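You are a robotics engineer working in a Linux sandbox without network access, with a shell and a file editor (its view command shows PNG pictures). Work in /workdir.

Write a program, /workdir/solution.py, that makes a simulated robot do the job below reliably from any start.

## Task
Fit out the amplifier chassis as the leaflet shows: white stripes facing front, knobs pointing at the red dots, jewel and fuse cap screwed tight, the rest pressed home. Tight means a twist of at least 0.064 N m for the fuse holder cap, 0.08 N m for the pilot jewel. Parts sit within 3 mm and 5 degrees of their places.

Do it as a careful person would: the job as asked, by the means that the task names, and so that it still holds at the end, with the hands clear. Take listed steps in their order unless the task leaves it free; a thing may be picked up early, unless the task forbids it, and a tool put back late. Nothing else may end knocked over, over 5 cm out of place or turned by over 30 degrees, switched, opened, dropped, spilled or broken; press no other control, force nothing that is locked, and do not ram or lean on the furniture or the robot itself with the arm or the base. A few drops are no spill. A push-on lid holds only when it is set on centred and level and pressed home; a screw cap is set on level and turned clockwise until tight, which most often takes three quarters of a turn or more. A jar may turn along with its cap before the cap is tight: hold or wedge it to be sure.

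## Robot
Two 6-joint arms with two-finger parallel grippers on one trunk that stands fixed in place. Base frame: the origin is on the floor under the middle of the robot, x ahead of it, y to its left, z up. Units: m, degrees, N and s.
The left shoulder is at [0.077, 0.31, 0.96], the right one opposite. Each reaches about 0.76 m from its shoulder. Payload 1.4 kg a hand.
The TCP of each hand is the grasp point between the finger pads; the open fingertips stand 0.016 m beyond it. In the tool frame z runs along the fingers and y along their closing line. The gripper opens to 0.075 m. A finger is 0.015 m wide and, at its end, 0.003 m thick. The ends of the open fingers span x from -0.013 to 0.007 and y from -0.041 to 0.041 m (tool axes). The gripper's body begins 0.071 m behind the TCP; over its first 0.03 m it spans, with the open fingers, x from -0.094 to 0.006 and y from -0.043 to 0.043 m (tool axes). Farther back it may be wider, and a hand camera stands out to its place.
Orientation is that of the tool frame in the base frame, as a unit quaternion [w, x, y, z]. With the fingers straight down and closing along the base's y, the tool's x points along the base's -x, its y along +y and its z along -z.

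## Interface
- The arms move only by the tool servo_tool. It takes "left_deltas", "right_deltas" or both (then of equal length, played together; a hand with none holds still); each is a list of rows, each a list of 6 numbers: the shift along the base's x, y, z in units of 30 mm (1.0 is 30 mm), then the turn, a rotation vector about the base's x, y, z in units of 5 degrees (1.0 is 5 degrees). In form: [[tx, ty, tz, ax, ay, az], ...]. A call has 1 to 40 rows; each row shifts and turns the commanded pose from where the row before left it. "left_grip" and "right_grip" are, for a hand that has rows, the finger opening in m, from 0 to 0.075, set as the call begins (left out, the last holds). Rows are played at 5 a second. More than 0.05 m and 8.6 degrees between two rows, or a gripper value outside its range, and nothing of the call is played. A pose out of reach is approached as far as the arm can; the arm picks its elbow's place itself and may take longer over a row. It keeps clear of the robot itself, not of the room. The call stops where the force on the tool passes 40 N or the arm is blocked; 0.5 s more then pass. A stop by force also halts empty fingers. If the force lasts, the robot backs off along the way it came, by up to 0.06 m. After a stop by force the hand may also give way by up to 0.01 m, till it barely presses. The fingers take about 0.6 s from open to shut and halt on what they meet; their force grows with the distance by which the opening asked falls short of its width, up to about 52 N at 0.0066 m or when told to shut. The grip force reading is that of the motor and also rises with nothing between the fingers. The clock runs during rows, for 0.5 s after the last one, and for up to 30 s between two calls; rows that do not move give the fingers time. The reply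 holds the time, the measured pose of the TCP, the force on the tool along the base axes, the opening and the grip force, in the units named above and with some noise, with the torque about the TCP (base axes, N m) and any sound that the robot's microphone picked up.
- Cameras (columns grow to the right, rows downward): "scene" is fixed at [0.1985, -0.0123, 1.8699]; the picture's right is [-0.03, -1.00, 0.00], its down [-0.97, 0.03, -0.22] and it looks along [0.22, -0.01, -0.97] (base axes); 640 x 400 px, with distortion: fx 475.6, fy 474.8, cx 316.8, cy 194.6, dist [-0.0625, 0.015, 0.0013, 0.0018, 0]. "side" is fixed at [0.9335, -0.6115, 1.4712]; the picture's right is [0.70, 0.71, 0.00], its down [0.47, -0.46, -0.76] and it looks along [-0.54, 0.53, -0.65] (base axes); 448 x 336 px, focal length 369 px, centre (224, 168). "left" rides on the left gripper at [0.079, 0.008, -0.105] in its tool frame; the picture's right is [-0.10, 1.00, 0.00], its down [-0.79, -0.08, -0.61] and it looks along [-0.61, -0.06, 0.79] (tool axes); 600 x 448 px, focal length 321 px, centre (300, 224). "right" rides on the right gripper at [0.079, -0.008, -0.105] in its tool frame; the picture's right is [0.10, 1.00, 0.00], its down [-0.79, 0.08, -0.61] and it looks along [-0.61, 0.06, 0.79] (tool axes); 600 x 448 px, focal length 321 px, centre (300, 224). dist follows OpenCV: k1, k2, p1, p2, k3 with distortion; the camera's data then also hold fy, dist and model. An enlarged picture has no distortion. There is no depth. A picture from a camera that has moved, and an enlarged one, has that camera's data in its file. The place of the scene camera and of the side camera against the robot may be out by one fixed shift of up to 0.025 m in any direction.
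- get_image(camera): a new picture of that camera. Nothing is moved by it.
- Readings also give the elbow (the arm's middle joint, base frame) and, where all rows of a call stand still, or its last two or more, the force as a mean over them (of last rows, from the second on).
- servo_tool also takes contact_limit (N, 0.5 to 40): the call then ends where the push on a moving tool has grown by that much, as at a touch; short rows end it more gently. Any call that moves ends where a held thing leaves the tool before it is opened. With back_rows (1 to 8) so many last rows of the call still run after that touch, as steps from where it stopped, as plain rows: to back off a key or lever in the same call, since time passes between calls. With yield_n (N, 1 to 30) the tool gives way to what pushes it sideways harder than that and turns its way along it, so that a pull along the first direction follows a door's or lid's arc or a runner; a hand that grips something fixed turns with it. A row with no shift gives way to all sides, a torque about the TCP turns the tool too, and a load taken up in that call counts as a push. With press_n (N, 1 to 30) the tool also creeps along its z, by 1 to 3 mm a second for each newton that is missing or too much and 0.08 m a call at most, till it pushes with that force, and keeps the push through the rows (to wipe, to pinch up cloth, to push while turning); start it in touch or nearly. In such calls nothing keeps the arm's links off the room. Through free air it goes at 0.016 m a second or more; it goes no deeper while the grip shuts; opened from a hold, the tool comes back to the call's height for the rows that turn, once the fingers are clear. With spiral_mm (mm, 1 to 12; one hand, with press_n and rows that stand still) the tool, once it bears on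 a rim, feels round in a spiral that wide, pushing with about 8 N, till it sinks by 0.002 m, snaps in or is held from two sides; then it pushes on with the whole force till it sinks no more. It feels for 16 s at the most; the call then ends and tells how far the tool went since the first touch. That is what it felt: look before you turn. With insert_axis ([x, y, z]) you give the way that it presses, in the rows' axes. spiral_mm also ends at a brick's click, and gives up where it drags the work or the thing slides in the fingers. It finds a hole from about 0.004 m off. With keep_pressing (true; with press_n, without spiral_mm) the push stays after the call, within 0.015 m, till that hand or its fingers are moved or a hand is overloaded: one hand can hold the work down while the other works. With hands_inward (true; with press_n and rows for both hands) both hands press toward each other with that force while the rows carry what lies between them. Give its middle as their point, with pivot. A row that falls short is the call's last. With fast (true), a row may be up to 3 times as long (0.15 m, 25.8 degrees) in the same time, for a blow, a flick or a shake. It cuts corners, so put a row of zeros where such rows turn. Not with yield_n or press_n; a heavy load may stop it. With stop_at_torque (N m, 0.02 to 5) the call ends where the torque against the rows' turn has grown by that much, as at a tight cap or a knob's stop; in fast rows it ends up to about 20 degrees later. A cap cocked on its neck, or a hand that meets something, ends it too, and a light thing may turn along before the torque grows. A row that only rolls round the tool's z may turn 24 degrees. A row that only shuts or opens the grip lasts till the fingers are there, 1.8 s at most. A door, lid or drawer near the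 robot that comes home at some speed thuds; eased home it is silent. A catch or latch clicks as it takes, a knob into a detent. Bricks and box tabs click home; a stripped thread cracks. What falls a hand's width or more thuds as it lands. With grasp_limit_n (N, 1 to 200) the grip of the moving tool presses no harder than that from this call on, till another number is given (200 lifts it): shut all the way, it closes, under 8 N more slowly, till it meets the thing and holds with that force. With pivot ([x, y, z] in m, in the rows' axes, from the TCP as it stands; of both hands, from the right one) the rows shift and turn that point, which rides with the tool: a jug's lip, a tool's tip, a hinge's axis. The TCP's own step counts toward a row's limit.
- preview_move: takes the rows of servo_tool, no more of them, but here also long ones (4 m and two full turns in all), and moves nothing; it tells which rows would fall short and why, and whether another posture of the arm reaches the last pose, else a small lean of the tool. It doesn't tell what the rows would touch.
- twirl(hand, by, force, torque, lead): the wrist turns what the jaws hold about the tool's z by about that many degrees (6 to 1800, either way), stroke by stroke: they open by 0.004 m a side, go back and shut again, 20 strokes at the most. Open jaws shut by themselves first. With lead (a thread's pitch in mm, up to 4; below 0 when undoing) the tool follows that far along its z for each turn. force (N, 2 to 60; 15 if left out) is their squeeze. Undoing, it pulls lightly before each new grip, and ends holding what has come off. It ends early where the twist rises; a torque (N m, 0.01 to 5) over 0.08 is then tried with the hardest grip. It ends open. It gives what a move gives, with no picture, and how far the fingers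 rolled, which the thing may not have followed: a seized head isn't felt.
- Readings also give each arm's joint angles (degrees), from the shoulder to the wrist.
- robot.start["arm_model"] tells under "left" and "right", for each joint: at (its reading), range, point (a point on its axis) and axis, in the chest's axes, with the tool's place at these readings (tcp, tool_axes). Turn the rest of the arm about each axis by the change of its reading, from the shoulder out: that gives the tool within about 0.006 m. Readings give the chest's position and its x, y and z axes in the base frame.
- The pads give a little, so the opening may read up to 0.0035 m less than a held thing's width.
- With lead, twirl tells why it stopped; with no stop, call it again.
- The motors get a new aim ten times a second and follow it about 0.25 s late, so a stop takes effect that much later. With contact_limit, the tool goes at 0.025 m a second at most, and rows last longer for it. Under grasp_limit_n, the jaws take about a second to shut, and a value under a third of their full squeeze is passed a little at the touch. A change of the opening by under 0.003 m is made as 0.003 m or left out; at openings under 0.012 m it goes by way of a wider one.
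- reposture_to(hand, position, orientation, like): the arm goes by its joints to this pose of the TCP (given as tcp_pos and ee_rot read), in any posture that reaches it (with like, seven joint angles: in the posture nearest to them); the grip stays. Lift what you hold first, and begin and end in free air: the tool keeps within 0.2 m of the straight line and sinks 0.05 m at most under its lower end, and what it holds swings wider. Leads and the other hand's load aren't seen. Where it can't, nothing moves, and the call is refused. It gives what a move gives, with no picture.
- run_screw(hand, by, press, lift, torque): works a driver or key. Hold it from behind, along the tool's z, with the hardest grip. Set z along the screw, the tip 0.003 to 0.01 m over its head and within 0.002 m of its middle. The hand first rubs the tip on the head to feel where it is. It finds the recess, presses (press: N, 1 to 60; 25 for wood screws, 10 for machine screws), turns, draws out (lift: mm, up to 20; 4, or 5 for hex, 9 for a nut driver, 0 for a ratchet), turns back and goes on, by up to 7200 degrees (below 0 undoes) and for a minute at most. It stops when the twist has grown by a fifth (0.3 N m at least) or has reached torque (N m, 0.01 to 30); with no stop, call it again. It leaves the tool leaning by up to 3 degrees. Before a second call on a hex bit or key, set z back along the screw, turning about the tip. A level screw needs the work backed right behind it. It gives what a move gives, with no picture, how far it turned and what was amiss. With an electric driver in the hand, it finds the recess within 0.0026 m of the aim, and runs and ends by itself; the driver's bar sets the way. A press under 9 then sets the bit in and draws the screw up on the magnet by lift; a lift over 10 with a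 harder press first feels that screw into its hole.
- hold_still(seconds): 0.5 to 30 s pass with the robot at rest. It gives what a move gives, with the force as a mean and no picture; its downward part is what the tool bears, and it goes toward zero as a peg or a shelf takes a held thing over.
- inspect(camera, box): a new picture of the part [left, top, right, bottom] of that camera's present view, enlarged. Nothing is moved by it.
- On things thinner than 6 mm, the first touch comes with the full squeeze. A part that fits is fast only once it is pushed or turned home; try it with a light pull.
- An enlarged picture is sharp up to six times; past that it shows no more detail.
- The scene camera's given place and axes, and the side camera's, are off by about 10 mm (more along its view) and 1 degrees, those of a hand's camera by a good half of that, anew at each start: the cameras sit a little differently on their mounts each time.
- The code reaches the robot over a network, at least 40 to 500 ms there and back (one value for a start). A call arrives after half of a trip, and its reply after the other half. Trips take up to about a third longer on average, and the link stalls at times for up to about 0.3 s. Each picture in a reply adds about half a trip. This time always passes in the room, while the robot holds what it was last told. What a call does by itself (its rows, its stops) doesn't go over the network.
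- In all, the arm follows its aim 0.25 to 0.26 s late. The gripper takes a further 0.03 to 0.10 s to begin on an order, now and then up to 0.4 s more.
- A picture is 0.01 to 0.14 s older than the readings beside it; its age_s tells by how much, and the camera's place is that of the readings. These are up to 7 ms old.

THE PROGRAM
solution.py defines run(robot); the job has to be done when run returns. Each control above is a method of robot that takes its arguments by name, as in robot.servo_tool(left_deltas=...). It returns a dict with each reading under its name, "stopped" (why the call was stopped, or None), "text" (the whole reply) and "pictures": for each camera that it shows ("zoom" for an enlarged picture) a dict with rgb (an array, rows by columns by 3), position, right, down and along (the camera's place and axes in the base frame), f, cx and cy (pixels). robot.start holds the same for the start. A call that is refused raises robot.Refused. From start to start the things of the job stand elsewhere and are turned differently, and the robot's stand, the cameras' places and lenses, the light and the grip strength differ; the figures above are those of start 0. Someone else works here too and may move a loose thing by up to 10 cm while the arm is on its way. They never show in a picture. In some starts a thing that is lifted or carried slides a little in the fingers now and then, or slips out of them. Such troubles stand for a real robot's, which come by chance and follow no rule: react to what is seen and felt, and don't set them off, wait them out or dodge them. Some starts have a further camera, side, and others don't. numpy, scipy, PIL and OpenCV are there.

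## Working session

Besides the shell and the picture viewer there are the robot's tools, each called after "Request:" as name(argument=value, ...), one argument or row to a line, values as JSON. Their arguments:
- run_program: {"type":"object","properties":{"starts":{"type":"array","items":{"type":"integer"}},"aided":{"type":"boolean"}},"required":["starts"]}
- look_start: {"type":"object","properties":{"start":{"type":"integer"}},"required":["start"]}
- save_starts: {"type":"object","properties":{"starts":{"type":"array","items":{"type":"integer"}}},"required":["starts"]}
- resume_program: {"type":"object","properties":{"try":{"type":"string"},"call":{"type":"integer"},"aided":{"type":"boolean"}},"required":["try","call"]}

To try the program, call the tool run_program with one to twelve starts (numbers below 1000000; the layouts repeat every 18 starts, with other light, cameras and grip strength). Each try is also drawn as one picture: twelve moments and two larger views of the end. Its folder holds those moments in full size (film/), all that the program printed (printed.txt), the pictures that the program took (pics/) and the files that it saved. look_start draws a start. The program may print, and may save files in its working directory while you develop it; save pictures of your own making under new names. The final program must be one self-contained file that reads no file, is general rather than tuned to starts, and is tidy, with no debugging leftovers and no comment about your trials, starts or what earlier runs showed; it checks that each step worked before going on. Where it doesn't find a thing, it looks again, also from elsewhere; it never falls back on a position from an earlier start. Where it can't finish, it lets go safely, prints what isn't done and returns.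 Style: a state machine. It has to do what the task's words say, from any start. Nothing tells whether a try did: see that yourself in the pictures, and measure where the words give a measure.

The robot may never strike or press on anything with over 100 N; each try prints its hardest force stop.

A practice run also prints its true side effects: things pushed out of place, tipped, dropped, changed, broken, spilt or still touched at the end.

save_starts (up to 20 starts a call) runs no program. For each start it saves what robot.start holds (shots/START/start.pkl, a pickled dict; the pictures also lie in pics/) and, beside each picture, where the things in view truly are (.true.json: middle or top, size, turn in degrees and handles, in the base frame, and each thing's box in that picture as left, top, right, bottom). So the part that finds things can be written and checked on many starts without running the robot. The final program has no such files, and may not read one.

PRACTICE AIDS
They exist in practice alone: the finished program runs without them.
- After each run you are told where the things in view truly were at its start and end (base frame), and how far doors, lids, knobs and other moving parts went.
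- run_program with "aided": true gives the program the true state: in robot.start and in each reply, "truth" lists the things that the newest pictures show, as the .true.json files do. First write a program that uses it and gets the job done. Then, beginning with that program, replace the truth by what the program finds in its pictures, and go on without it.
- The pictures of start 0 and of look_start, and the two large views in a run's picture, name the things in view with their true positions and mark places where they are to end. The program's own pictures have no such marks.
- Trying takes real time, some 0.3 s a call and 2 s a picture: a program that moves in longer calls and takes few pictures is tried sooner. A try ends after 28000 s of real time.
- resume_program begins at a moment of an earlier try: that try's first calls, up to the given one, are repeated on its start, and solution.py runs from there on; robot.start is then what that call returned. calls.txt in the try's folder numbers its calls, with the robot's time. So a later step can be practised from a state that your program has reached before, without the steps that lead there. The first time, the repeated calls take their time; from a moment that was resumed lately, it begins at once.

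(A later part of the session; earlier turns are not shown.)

View /workdir/dev/v/a.png

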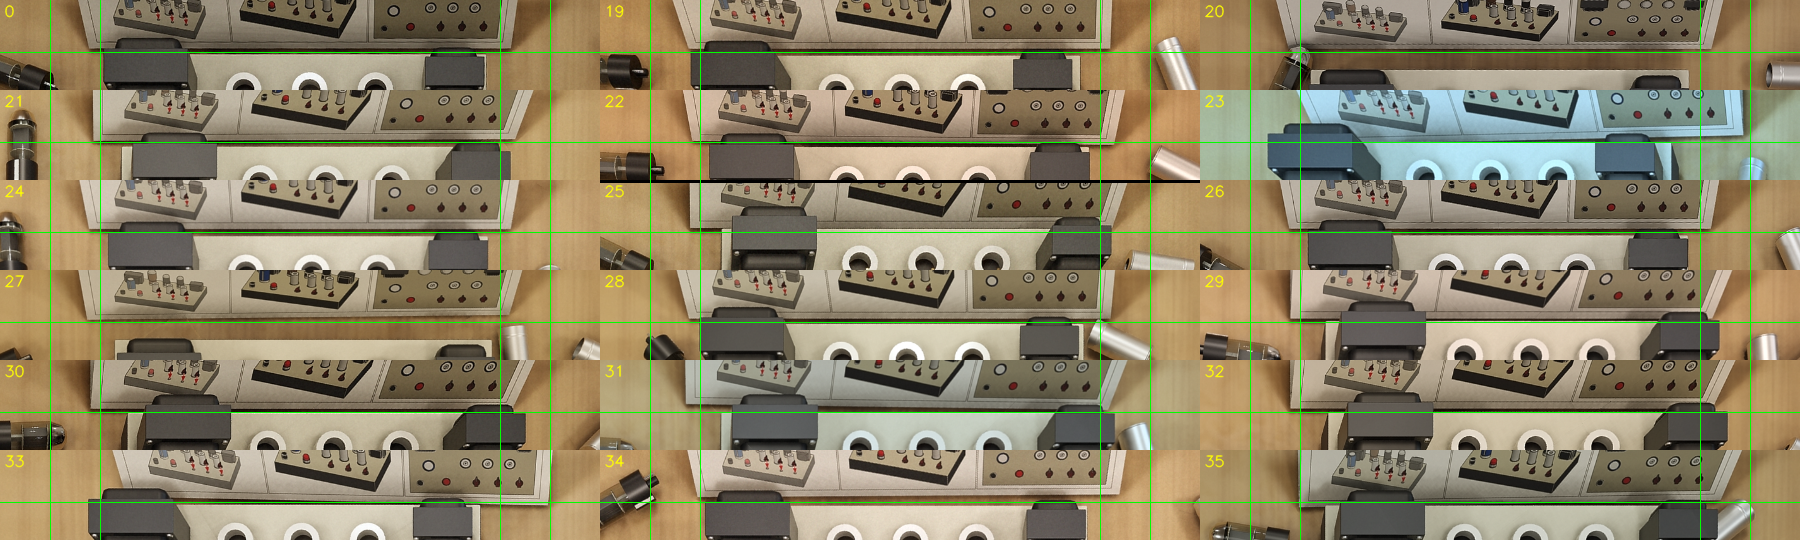

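```bash
cd /workdir; ls; ls src dev; wc -l src/*; cat src/00_head.py src/10_kin.py
```

```text
dev
pics
runs
shots
solution.py
src
start0
dev:
004_start0.loc
004_start4.loc
base0.py
bench.pkl
build.py
cal0.py
cal1.py
cal2.py
data.py
f0.py
f1.py
f2.py
f3.py
f4.py
f5.py
f6.py
f7.py
fits0.pkl
fr0.py
fr1.py
fr2.py
geo0.py
geo1.py
ink_a.npy
ink_b.npy
jac.py
kin0.py
ld.py
loc0.py
log.py
m_cal.py
m_cal2.py
m_cal3.py
m_survey.py
mont.py
ortho0.py
ortho_a.npy
ortho_b.npy
plot.py
sh.py
sol.py
st0.py
stats.pkl
t0.py
t1.py
t2.py
t3.py
tmpl0.py
tmpl1.py
tr.sh
v
warp.npy
x1.py
x10.py
x11.py
x12.py
x13.py
x14.py
x15.py
x2.py
x3.py
x4.py
x5.py
x6.py
x7.py
x8.py
x9.py
x_base.py

src:
00_head.py
10_kin.py
20_view.py
30_room.py
40_parts.py
45_sight.py
50_robot.py
55_bench.py
  110 src/00_head.py
  131 src/10_kin.py
  198 src/20_view.py
  104 src/30_room.py
  139 src/40_parts.py
  237 src/45_sight.py
  255 src/50_robot.py
   87 src/55_bench.py
 1261 total
"""Fit out the amplifier chassis in the order of the leaflet.

All poses are 4 x 4 matrices in the frame of the chassis: origin in the middle of its top plate,
x to the back, y to the left, z up. The lettering on the plate ties every camera, and through the
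hand cameras both arms, to that frame. Lengths are in metres and angles in radians.
"""
import base64
import zlib
from dataclasses import dataclass, field

import cv2
import numpy as np
from scipy.optimize import least_squares

MM = 1e-3
DEG = np.pi / 180
UP = np.array([0.0, 0.0, 1.0])
SIDES = {"left": 1, "right": -1}


class Trouble(Exception):
    """A step did not work out; the state machine looks again and goes on from what it sees."""


def trace(*args):  #DEV
    pass  #DEV


# ---------------------------------------------------------------------------------------------
# Rigid motions
# ---------------------------------------------------------------------------------------------

def unit(v):
    return v / np.maximum(np.linalg.norm(v, axis=-1, keepdims=True), 1e-12)


def wrap(angle):
    return (angle + np.pi) % (2 * np.pi) - np.pi


def length(v):
    return np.linalg.norm(v, axis=-1)


def rotation(vector):
    vector = np.asarray(vector, float)
    angle = length(vector)[..., None, None]
    skew = np.cross(np.eye(3), unit(vector)[..., None, :])
    return np.eye(3) + np.sin(angle) * skew + (1 - np.cos(angle)) * skew @ skew


def rotation_vector(matrix):
    skew = np.array([matrix[2, 1] - matrix[1, 2], matrix[0, 2] - matrix[2, 0], matrix[1, 0] - matrix[0, 1]]) / 2
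    sine = np.linalg.norm(skew)
    return skew * np.arctan2(sine, (np.trace(matrix[:3, :3]) - 1) / 2) / max(sine, 1e-12)


def frame(axes=np.eye(3), origin=(0, 0, 0)):
    """Pose(s) from axes (as columns) and origin."""
    axes, origin = np.asarray(axes, float), np.asarray(origin, float)
    pose = np.zeros(np.broadcast_shapes(axes.shape[:-2], origin.shape[:-1]) + (4, 4))
    pose[..., :3, :3], pose[..., :3, 3], pose[..., 3, 3] = axes, origin, 1
    return pose


def turn(axis, angle):
    """Pose(s) of a turn about the axis with that index."""
    angle = np.asarray(angle, float)
    pose = np.tile(np.eye(4), angle.shape + (1, 1))
    i, j = (axis + 1) % 3, (axis + 2) % 3
    pose[..., i, i] = pose[..., j, j] = np.cos(angle)
    pose[..., j, i], pose[..., i, j] = np.sin(angle), -np.sin(angle)
    return pose


def shift(x=0.0, y=0.0, z=0.0):
    return frame(origin=np.stack(np.broadcast_arrays(x, y, z), -1))


def nudge(six):
    """Pose from a shift and a rotation vector."""
    return frame(rotation(six[3:]), six[:3])


def invert(pose):
    axes = np.swapaxes(pose[..., :3, :3], -1, -2)
    return frame(axes, -(axes @ pose[..., :3, 3:])[..., 0])


def carry(pose, points):
    """Points given in the frame of the pose(s), in the outer frame."""
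    points = np.asarray(points, float)
    moved = points @ np.swapaxes(pose[..., :3, :3], -1, -2)
    return moved + (pose[..., :3, 3] if points.ndim == 1 else pose[..., None, :3, 3])


def gap(start, end):
    """Shift and rotation vector, both in the outer axes, that lead from one pose to another."""
    return np.r_[end[:3, 3] - start[:3, 3], rotation_vector(end[:3, :3] @ start[:3, :3].T)]


def advance(pose, six):
    """The pose after a shift and a turn about its own origin, both in the outer axes."""
    return frame(rotation(six[..., 3:]) @ pose[..., :3, :3], pose[..., :3, 3] + six[..., :3])


def heading(pose):
    return np.arctan2(pose[..., 1, 0], pose[..., 0, 0])


# ---------------------------------------------------------------------------------------------
# Kinematics of one arm, from the point where its first axis is level with the shoulder
# ---------------------------------------------------------------------------------------------

SHOULDER, UPPER_ARM, WRIST, PALM, TCP_OFFSET = 0.02, 0.264, 0.074, 0.1663, 0.044
FOREARM, FOREARM_CRANK = np.hypot(0.245, 0.06), np.arctan2(0.06, 0.245)
# Joints: swivel, shoulder, elbow (0 = stretched), wrist pitch, wrist yaw, roll.
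JOINT_LOW = np.array([-110, -40, 0, -88, -88, -118]) * DEG
JOINT_HIGH = np.array([110, 118, 161, 88, 88, 118]) * DEG
STIFFNESS = np.array([80, 80, 80, 10, 10, 10])
MOST_GIVE = np.array([8.5, 9, 8.5, 7.5, 7.5, 7.5]) * DEG


def link_frames(q):
    """Frames of the six links and of the tool for joint angles q."""
    swivel = turn(2, q[..., 0])
    upper = swivel @ shift(x=SHOULDER) @ turn(1, q[..., 1])
    fore = upper @ shift(z=UPPER_ARM) @ turn(1, q[..., 2])
    pitch = fore @ shift(z=FOREARM) @ turn(1, q[..., 3] + FOREARM_CRANK)
    yaw = pitch @ shift(z=WRIST) @ turn(0, -q[..., 4])
    roll = yaw @ turn(2, q[..., 5])
    return swivel, upper, fore, pitch, yaw, roll, roll @ shift(TCP_OFFSET, 0, PALM)


def forward(q):
    return link_frames(q)[-1]


def inverse(tool):
    """Joint angles (elbow up) for tool poses; the elbow angle is below 0 where they are too far."""
    x, z = tool[..., :3, 0], tool[..., :3, 2]
    centre = tool[..., :3, 3] - PALM * z - TCP_OFFSET * x
    swivel = np.arctan2(centre[..., 1], centre[..., 0])
    out = np.stack([np.cos(swivel), np.sin(swivel), 0 * swivel], -1)
    dip = np.arctan2(-z[..., 2], (z * out).sum(-1))
    yaw = np.arcsin(np.clip(out[..., 0] * z[..., 1] - out[..., 1] * z[..., 0], -1, 1))
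    reach = np.hypot(centre[..., 0], centre[..., 1]) - WRIST * np.cos(dip) - SHOULDER
    height = centre[..., 2] + WRIST * np.sin(dip)
    cosine = (reach ** 2 + height ** 2 - UPPER_ARM ** 2 - FOREARM ** 2) / (2 * UPPER_ARM * FOREARM)
    elbow = np.where(cosine > 1, 1 - cosine, np.arccos(np.clip(cosine, -1, 1)))
    shoulder = np.arctan2(reach, height) - np.arctan2(FOREARM * np.sin(elbow), UPPER_ARM + FOREARM * np.cos(elbow))
    pitch = wrap(dip + np.pi / 2 - shoulder - elbow - FOREARM_CRANK)
    level = -out * np.sin(dip)[..., None] - UP * np.cos(dip)[..., None]
    roll = np.arctan2((np.cross(level, x) * z).sum(-1), (level * x).sum(-1))
    return np.stack([swivel, shoulder, elbow, pitch, yaw, roll], -1)


def jacobian(q):
    """The tool's shift and turn (rows) for a turn of each joint (columns)."""
    *links, tool = link_frames(q)
    axes = [links[0][..., :3, 2], *[link[..., :3, 1] for link in links[1:4]], -links[4][..., :3, 0], links[5][..., :3, 2]]
    return np.stack([np.concatenate([np.cross(axis, (tool - link)[..., :3, 3]), axis], -1)
                     for axis, link in zip(axes, links)], -1)


def joint_room(q):
    """The least angle between the joints and their limits; a nearly stretched elbow counts as one."""
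    room = np.minimum(q - JOINT_LOW, JOINT_HIGH - q)
    room[..., 2] = np.minimum((q[..., 2] - 8 * DEG) / 2, room[..., 2])
    room[..., 4] -= 8 * DEG
    return room.min(-1)


def gravity_torques(q):
    """Rough torque of the links' weight on each joint, in N m."""
    links = link_frames(q)
    weights = [(1, 13.0, (0, 0, 0.13)), (2, 10.0, (0, 0, 0.125)), (3, 4.4, (0, 0, 0.037)),
               (4, 4.0, (0, 0, 0.02)), (5, 6.4, (0.004, 0, 0.07))]
    axes = [links[0][..., :3, 2], *[link[..., :3, 1] for link in links[1:4]], -links[4][..., :3, 0], links[5][..., :3, 2]]
    torques = np.zeros(q.shape)
    for link, weight, centre in weights:
        at = carry(links[link], centre)
        for joint in range(1, link + 1):
            lever = at - links[joint][..., :3, 3]
            torques[..., joint] += weight * (lever[..., 0] * axes[joint][..., 1] - lever[..., 1] * axes[joint][..., 0])
    return torques


class ArmModel:
    """How the true arm differs from its readings, fitted to sightings of the chassis.

    The 30 numbers: the arm's base, the joints' zeros, the camera's mount, the joints' give under
    the arm's weight and their play under it.
    """
    MEAN = np.r_[np.zeros(18), np.array([0, .07, 0, .3, .25, 0, 0, 0, 0, .04, .07, .14]) * DEG]
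    SPREAD = np.r_[.04, .04, .03, np.array([1.2, 1.2, 2.5, 1.2, 1, 1, 1.5, 2, 2]) * DEG, .003, .003, .005,
                   np.array([.5, .5, .5, .001, .03, .05, .15, .2, .001, .001, .001, .001, .03, .04, .05]) * DEG]
    BACKLASH = np.array([.095, 0, 0, 0, .03, .02]) * DEG

    def __init__(self, base, mount):
        self.nominal_base, self.nominal_mount = base, mount
        self.values = self.MEAN.copy()
        self.sightings = []

    @property
    def base(self):
        return self.nominal_base @ nudge(self.values[:6])

    @property
    def mount(self):
        return self.nominal_mount @ nudge(self.values[12:18])

    def joint_error(self, torques):
        return self.values[6:12] + self.values[18:24] * torques + self.values[24:] * np.tanh(torques / .05)

    def tool(self, q, lag=0.0):
        """True tool pose at the motor angles q, the links lagging by `lag` within their backlash."""
        return self.base @ forward(q - lag + self.joint_error(gravity_torques(q)))

    def motor_angles(self, tool, exact=True):
        q = inverse(invert(self.base) @ tool)
        rough = q - self.values[6:12]
        return q - self.joint_error(gravity_torques(rough)) if exact else rough

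    def learn(self, q, lag, camera, covariance):
        """Takes in a true pose of the hand camera, with its covariance in the camera's own axes."""
        noise = np.diag(np.r_[[.3 * MM] * 3, [.05 * DEG] * 3] ** 2)
        weight = np.linalg.cholesky(np.linalg.inv(covariance + noise)).T
        self.sightings.append((q - lag, gravity_torques(q), invert(camera), weight))
        angles, torques, seen, weights = map(np.array, zip(*self.sightings[:16], *self.sightings[16:][-50:]))

        def misfit(scaled):
            self.values = self.MEAN + scaled * self.SPREAD
            off = seen @ self.base @ forward(angles + self.joint_error(torques)) @ self.mount
            six = np.c_[off[:, :3, 3], (off[:, [2, 0, 1], [1, 2, 0]] - off[:, [1, 2, 0], [2, 0, 1]]) / 2]
            errors = (weights @ six[..., None]).ravel()
            return np.r_[errors / (1 + (errors / 3) ** 2) ** .25, scaled]

        misfit(least_squares(misfit, (self.values - self.MEAN) / self.SPREAD, max_nfev=12, ftol=1e-3).x)
```

```bash
cd /workdir; cat src/20_view.py src/30_room.py
```

```text
# ---------------------------------------------------------------------------------------------
# Pictures, and where they were taken from
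# ---------------------------------------------------------------------------------------------

@dataclass
class View:
    """A pinhole picture. The pose's axes are the picture's right, its down and its line of sight."""
    rgb: np.ndarray
    focal: float
    centre: np.ndarray
    pose: np.ndarray

    @classmethod
    def of(cls, picture):
        axes = np.array([picture["right"], picture["down"], picture["along"]], float).T
        left, _, right = np.linalg.svd(axes)
        return cls(picture["rgb"], picture["f"], np.array([picture["cx"], picture["cy"]]) - .5,
                   frame(left @ right, picture["position"]))

    def at(self, pose):
        return View(self.rgb, self.focal, self.centre, pose)

    @property
    def size(self):
        return np.array(self.rgb.shape[1::-1])

    @property
    def eye(self):
        return self.pose[:3, 3]

    @property
    def matrix(self):
        """The 3 x 4 projection matrix."""
        lens = np.array([[self.focal, 0, self.centre[0]], [0, self.focal, self.centre[1]], [0, 0, 1]])
        return lens @ invert(self.pose)[:3]

    def depth(self, points):
        return (np.asarray(points) - self.eye) @ self.pose[:3, 2]

    def project(self, points):
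        local = (np.asarray(points) - self.eye) @ self.pose[:3, :3]
        return local[..., :2] / np.maximum(local[..., 2:], 1e-3) * self.focal + self.centre

    def shows(self, pixels, border=0):
        return ((pixels >= border) & (pixels <= self.size - 1 - border)).all(-1)

    def on_level(self, pixels, height):
        """Where the rays through these pixels meet the level plane at that height."""
        flat = (np.asarray(pixels, float) - self.centre) / self.focal
        rays = flat @ self.pose[:3, :2].T + self.pose[:3, 2]
        return self.eye + rays * (height - self.eye[2]) / rays[..., 2:]

    def paint(self, mask, points, value):
        """Sets the mask where it shows the convex hull of the points."""
        hull = cv2.convexHull(np.clip(self.project(points), -2e4, 2e4).round().astype(np.int32))
        cv2.fillConvexPoly(mask, hull, value)

    def homography(self, other):
        """Maps this view's pixels to those of another one that is taken from the same place."""
        return other.matrix[:, :3] @ np.linalg.inv(self.matrix[:, :3])


def top_view(eye, height, low, high, resolution):
    """An empty view from `eye` that maps a level rectangle to scale, x up and y to the left."""
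    pose = frame([[0, -1, 0], [-1, 0, 0], [0, 0, -1]], eye)
    size = np.ceil((np.array(high) - low)[::-1] * resolution).astype(int)
    centre = (np.array(high) - eye[:2])[::-1] * resolution
    return View(np.zeros((size[1], size[0], 3), np.uint8), resolution * (eye[2] - height), centre, pose)


def stitch(target, tiles):
    """Fills a view from others that are taken from the same place; what none shows stays black."""
    for tile in tiles:
        mapping, size = target.homography(tile), tuple(target.size)
        picture = cv2.warpPerspective(tile.rgb, mapping, size, flags=cv2.WARP_INVERSE_MAP | cv2.INTER_CUBIC,
                                      borderMode=cv2.BORDER_REPLICATE)
        shown = cv2.warpPerspective(np.ones(tile.rgb.shape[:2], np.uint8), mapping, size,
                                    flags=cv2.WARP_INVERSE_MAP | cv2.INTER_NEAREST) > 0
        target.rgb[shown] = np.maximum(picture[shown], 1)
    return target


# The lettering and the dial dots on the top plate: one bit a pixel, 4 pixels a millimetre.
LETTERING = """
@@LETTERING@@
"""


class Lettering:
    """Finds where a picture was taken from by the lettering on the chassis."""
    TO_PLATE = np.array([[0, -.25 * MM, 99.875 * MM], [-.25 * MM, 0, 179.875 * MM], [0, 0, 0], [0, 0, 1]])
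    DOT = 28

    def __init__(self):
        bits = np.frombuffer(zlib.decompress(base64.b64decode(LETTERING)), np.uint8)
        ink = np.unpackbits(bits).reshape(800, 1440)
        self.ink = ink.astype(np.float32)
        self.patches = []
        for x, y, w, h, _ in cv2.connectedComponentsWithStats(cv2.dilate(ink, np.ones((3, 13), np.uint8)))[2][1:]:
            if w < 40:
                self.patches.append((x + (w - self.DOT) // 2, y + (h - self.DOT) // 2, self.DOT, self.DOT))
            else:
                count = round(w / 55)
                self.patches += [(x + i * w // count, y - 4, w // count, h + 8) for i in range(count)]
        self.points = np.array([self.TO_PLATE[:3] @ [x + w / 2 - .5, y + h / 2 - .5, 1] for x, y, w, h in self.patches])

    def guesses(self, view, span, rolls, scales):
        """Poses near the view's own at which the lettering as a whole lines up, the best first."""
        shrink = min(1.0, 600 * view.depth((-.03, 0, 0)) / view.focal)
        grey = cv2.resize(view.rgb[..., 1], None, fx=shrink, fy=shrink, interpolation=cv2.INTER_AREA).astype(np.float32)
        paper = cv2.morphologyEx(grey, cv2.MORPH_CLOSE, np.ones((4, 4), np.uint8))
        ground = cv2.erode(paper, np.ones((7, 7), np.uint8))
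        marks = np.minimum((paper - grey) / (paper + 30), .25) * (ground > .7 * paper) * (ground > 60)
        marks = cv2.GaussianBlur(marks, (0, 0), 1.5)
        marks -= cv2.GaussianBlur(marks, (0, 0), 6)
        focal, soft = view.focal * shrink, cv2.GaussianBlur(self.ink, (0, 0), 3)
        rim, found = int(span * focal), []
        canvas = np.array([[shrink, 0, rim + (shrink - 1) / 2], [0, shrink, rim + (shrink - 1) / 2], [0, 0, 1]])
        for roll in rolls:
            for scale in scales:
                pose = shift(*(scale - 1) * view.eye) @ turn(2, roll) @ view.pose
                model = cv2.warpPerspective(soft, canvas @ view.at(pose).matrix @ self.TO_PLATE,
                                            (grey.shape[1] + 2 * rim, grey.shape[0] + 2 * rim))
                model = cv2.GaussianBlur(model, (0, 0), 1.2)
                score = cv2.matchTemplate(model, marks, cv2.TM_CCORR) / np.sqrt((model ** 2).sum() + 1e-6)
                for _ in range(3):
                    _, best, _, (u, v) = cv2.minMaxLoc(score)
                    cv2.circle(score, (u, v), 6, 0, -1)
                    middle = view.at(pose).project((-.03, 0, 0))
                    rays = unit(np.c_[(middle + np.array([[0, 0], [rim - u, rim - v]]) / shrink - view.centre) / view.focal, [1, 1]])
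                    found.append((best, pose @ frame(rotation(np.cross(rays[1], rays[0])))))
        return [pose for _, pose in sorted(found, key=lambda item: -item[0])]

    def match(self, view, grey, radius, least):
        """Points of the plate and their pixels, sought within `radius` quarter millimetres."""
        mapping = view.matrix @ self.TO_PLATE
        points, pixels = [], []
        for point, (x, y, w, h) in zip(self.points, self.patches):
            corners = np.array([[x, y, 1], [x + w, y, 1], [x, y + h, 1], [x + w, y + h, 1]]) @ mapping.T
            if corners[:, 2].min() < .02 or (w == self.DOT and radius > 16):
                continue
            corners = corners[:, :2] / corners[:, 2:]
            if not view.shows(corners).all():
                continue
            steps = np.array([(corners[1] - corners[0]) / w, (corners[2] - corners[0]) / h])
            blur = np.maximum(.8 * np.sqrt(np.diag(np.linalg.inv(steps @ steps.T))), .8)
            if blur.max() > (6 if w == self.DOT else 9):
                continue
            model = cv2.GaussianBlur(self.ink[y - 16:y + h + 16, x - 16:x + w + 16], (0, 0), blur[0], sigmaY=blur[1])
            window = cv2.warpPerspective(grey, mapping @ [[1, 0, x - radius], [0, 1, y - radius], [0, 0, 1.0]],
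                                         (w + 2 * radius, h + 2 * radius), flags=cv2.WARP_INVERSE_MAP | cv2.INTER_CUBIC,
                                         borderMode=cv2.BORDER_REPLICATE)
            score = cv2.matchTemplate(window, -model[16:-16, 16:-16], cv2.TM_CCOEFF_NORMED)
            _, best, _, (u, v) = cv2.minMaxLoc(score)
            if best > least and 0 < u < 2 * radius and 0 < v < 2 * radius:
                off = np.array([u + peak_offset(score[v, u - 1:u + 2]), v + peak_offset(score[v - 1:v + 2, u])]) - radius
                points.append(point)
                pixels.append(view.project(point + self.TO_PLATE[:3, :2] @ off))
        return np.array(points), np.array(pixels)

    def refine(self, view, spread, wide=True):
        """The view's true pose, its covariance in the camera's axes and the number of marks seen.

        `spread` tells how far the view's own pose may be off, as a distance and an angle.
        """
        grey = view.rgb[..., 1].astype(np.float32)
        spread, six = np.repeat(spread, 3), np.zeros(6)
        rounds = [(36, 3, .5), (20, 2, .6), (10, .7, .7), (6, .4, .8)]
        for radius, tolerance, least in rounds[0 if wide else 1:]:
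            points, pixels = self.match(view.at(view.pose @ nudge(six)), grey, radius, least)
            if len(points) < 4:
                return None

            def misfit(six):
                errors = (view.at(view.pose @ nudge(six)).project(points) - pixels).ravel() / tolerance
                return np.r_[np.sign(errors) * np.sqrt(np.log1p(errors ** 2)), six / spread]

            fit = least_squares(misfit, six, x_scale=[.2, .2, .2, 1, 1, 1], max_nfev=25, ftol=1e-4)
            six = fit.x
        agreeing = int((np.abs(fit.fun[:-6]).reshape(-1, 2).max(1) < 1.2).sum())
        if agreeing < max(4, .7 * len(points)):
            return None
        return view.pose @ nudge(six), np.linalg.inv(fit.jac.T @ fit.jac), agreeing

    def locate(self, view, span, rolls, scales, spread):
        """As refine, for a view whose pose may be off by the angle `span`."""
        for pose in self.guesses(view, span, rolls, scales)[:10]:
            found = self.refine(view.at(pose), spread)
            if found and found[2] >= 24:
                return found
        return None


def peak_offset(three):
    """Where the parabola through three scores peaks, from the middle one."""
    return .5 * (three[0] - three[2]) / min(three[0] - 2 * three[1] + three[2], -1e-9)


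# ---------------------------------------------------------------------------------------------
# What stands in the arms' way
# ---------------------------------------------------------------------------------------------

TABLE, TRAY = -58 * MM, -42 * MM


@dataclass
class Solid:
    """A box, widened all round its own z by a radius; a cylinder is such a box without width."""
    pose: np.ndarray
    half: np.ndarray
    radius: float = 0.0

    @classmethod
    def box(cls, low, high, pose=np.eye(4)):
        low, high = np.array(low) * MM, np.array(high) * MM
        return cls(pose @ shift(*(low + high) / 2), (high - low) / 2)

    @classmethod
    def cylinder(cls, pose, radius, foot, top):
        return cls(pose @ shift(z=(foot + top) / 2), np.array([0, 0, (top - foot) / 2]), radius)

    def moved(self, motion):
        return Solid(motion @ self.pose, self.half, self.radius)

    def distance(self, points):
        x, y, z = np.moveaxis(np.abs((points - self.pose[:3, 3]) @ self.pose[:3, :3]) - self.half, -1, 0)
        side = np.hypot(np.maximum(x, 0), np.maximum(y, 0)) + np.minimum(np.maximum(x, y), 0) - self.radius
        return np.hypot(np.maximum(side, 0), np.maximum(z, 0)) + np.minimum(np.maximum(side, z), 0)

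    def corners(self, margin=0.0):
        signs = np.array([(x, y, z) for x in (-1, 1) for y in (-1, 1) for z in (-1, 1)])
        rim = (self.radius + margin) * np.c_[np.cos(np.arange(12) * 30 * DEG), np.sin(np.arange(12) * 30 * DEG), np.zeros(12)]
        return carry(self.pose, ((signs * (self.half + (0, 0, margin)))[:, None] + rim).reshape(-1, 3))

    def top(self):
        return carry(self.pose, self.half * [(1, 1, 1), (1, -1, 1), (-1, -1, 1), (-1, 1, 1)])

    def bounds(self):
        axes = np.abs(self.pose[:3, :3])
        reach = axes @ self.half + self.radius * np.hypot(axes[:, 0], axes[:, 1])
        return self.pose[:3, 3] - reach, self.pose[:3, 3] + reach


def clearance(balls, solids, horizon=.02):
    """The least distance, up to the horizon, between each set of balls (x, y, z, radius) and the solids."""
    flat = balls.reshape(-1, 4)
    least = np.full(len(flat), float(horizon))
    if len(flat):
        low, high = (flat[:, :3] - flat[:, 3:] - horizon).T.copy(), (flat[:, :3] + flat[:, 3:] + horizon).T.copy()
        lowest, highest = low.min(1), high.max(1)
        for solid in solids:
            start, end = solid.bounds()
            if (lowest < end).all() and (highest > start).all():
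                near = np.flatnonzero((low[2] < end[2]) & (low[1] < end[1]) & (high[1] > start[1])
                                      & (low[0] < end[0]) & (high[0] > start[0]))
                least[near] = np.minimum(least[near], solid.distance(flat[near, :3]) - flat[near, 3])
    return least.reshape(balls.shape[:-1]).min(-1, initial=horizon)


def carry_balls(poses, balls):
    centres = carry(poses, balls[:, :3])
    return np.concatenate([centres, np.broadcast_to(balls[:, 3:], centres.shape[:-1] + (1,))], -1)


# Balls that fill a finger (y from its pad outwards) and the rest of the hand, in the tool's frame.
FINGER = MM * np.array([(x, radius, z, radius) for z, radius, row in [
    (14.5, 1.5, (5.5, 1, -3.5)), (11, 2, (5, -7)), (7, 2.5, (4.5, -3, -10)), (-1, 3.5, (3.5, -7, -17)),
    (-11, 5, (2, -12, -25)), (-23, 7, (0, -17, -34)), (-38, 11, (-4, -26, -48)), (-55, 14, (-7, -32, -57, -82)),
] for x in row])
BODY = MM * np.array([(x, y, -73, 19) for x in (-9, -34, -59, -83) for y in (-26, 0, 26)] + [
    (-44, 0, -105, 35), (-44, 0, -135, 35), (-44, 0, -166, 44), (5, 0, -122, 15), (30, 0, -125, 15),
    (56, 0, -128, 15), (88, 0, -128, 26), (80, 0, -112, 21)])


def hand_balls(opening):
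    finger = FINGER + (0, opening / 2, 0, 0)
    return np.vstack([finger, finger * (1, -1, 1, 1), BODY])


def arm_balls(base, q):
    """Balls along the upper arm, the forearm and the wrist."""
    _, upper, fore, pitch, *_ = link_frames(q)
    rows = [(upper, (0, .09, .18), .06), (fore, (0, .06, .12, .18), .055), (pitch, (0, .06), .05)]
    return np.concatenate([carry_balls(base @ link, np.array([(0, 0, z, radius) for z in heights]))
                           for link, heights, radius in rows], -2)


# The chassis: where its sockets are, how high they stand and how wide they are.
OCTAL_SOCKETS = [(60, 50), (60, -12), (60, -74), (-12, 125)]
NOVAL_SOCKETS = [(-2, 20), (-2, -43), (-2, -106)]
SHAFTS = [(-62, -12), (-62, -74), (-62, -136)]
PILOT, FUSE_HOLDER = (-62, 75), (-68, 150)
TABLE_TOP = Solid.box((-275, -700, -200), (250, 700, -58))
PLATE = Solid.box((-100, -180, -58), (100, 180, 0))
LEAFLET = Solid.box((0, -250, 0), (100, 250, 400), shift(.128, 0, TABLE) @ turn(1, 15 * DEG))
FITTINGS = [Solid.box((27, 93, 0), (97, 173, 62)), Solid.box((33, -174, 0), (91, -117, 50))] + [
    Solid.cylinder(shift(x * MM, y * MM), radius * MM, 0, height * MM) for places, radius, height in [
        (OCTAL_SOCKETS, 17, 12.5), (NOVAL_SOCKETS, 11.2, 9), (SHAFTS, 4, 14), ([PILOT], 8, 10), ([FUSE_HOLDER], 7, 10),
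    ] for x, y in places]
CHASSIS = [TABLE_TOP, PLATE, LEAFLET] + FITTINGS
```

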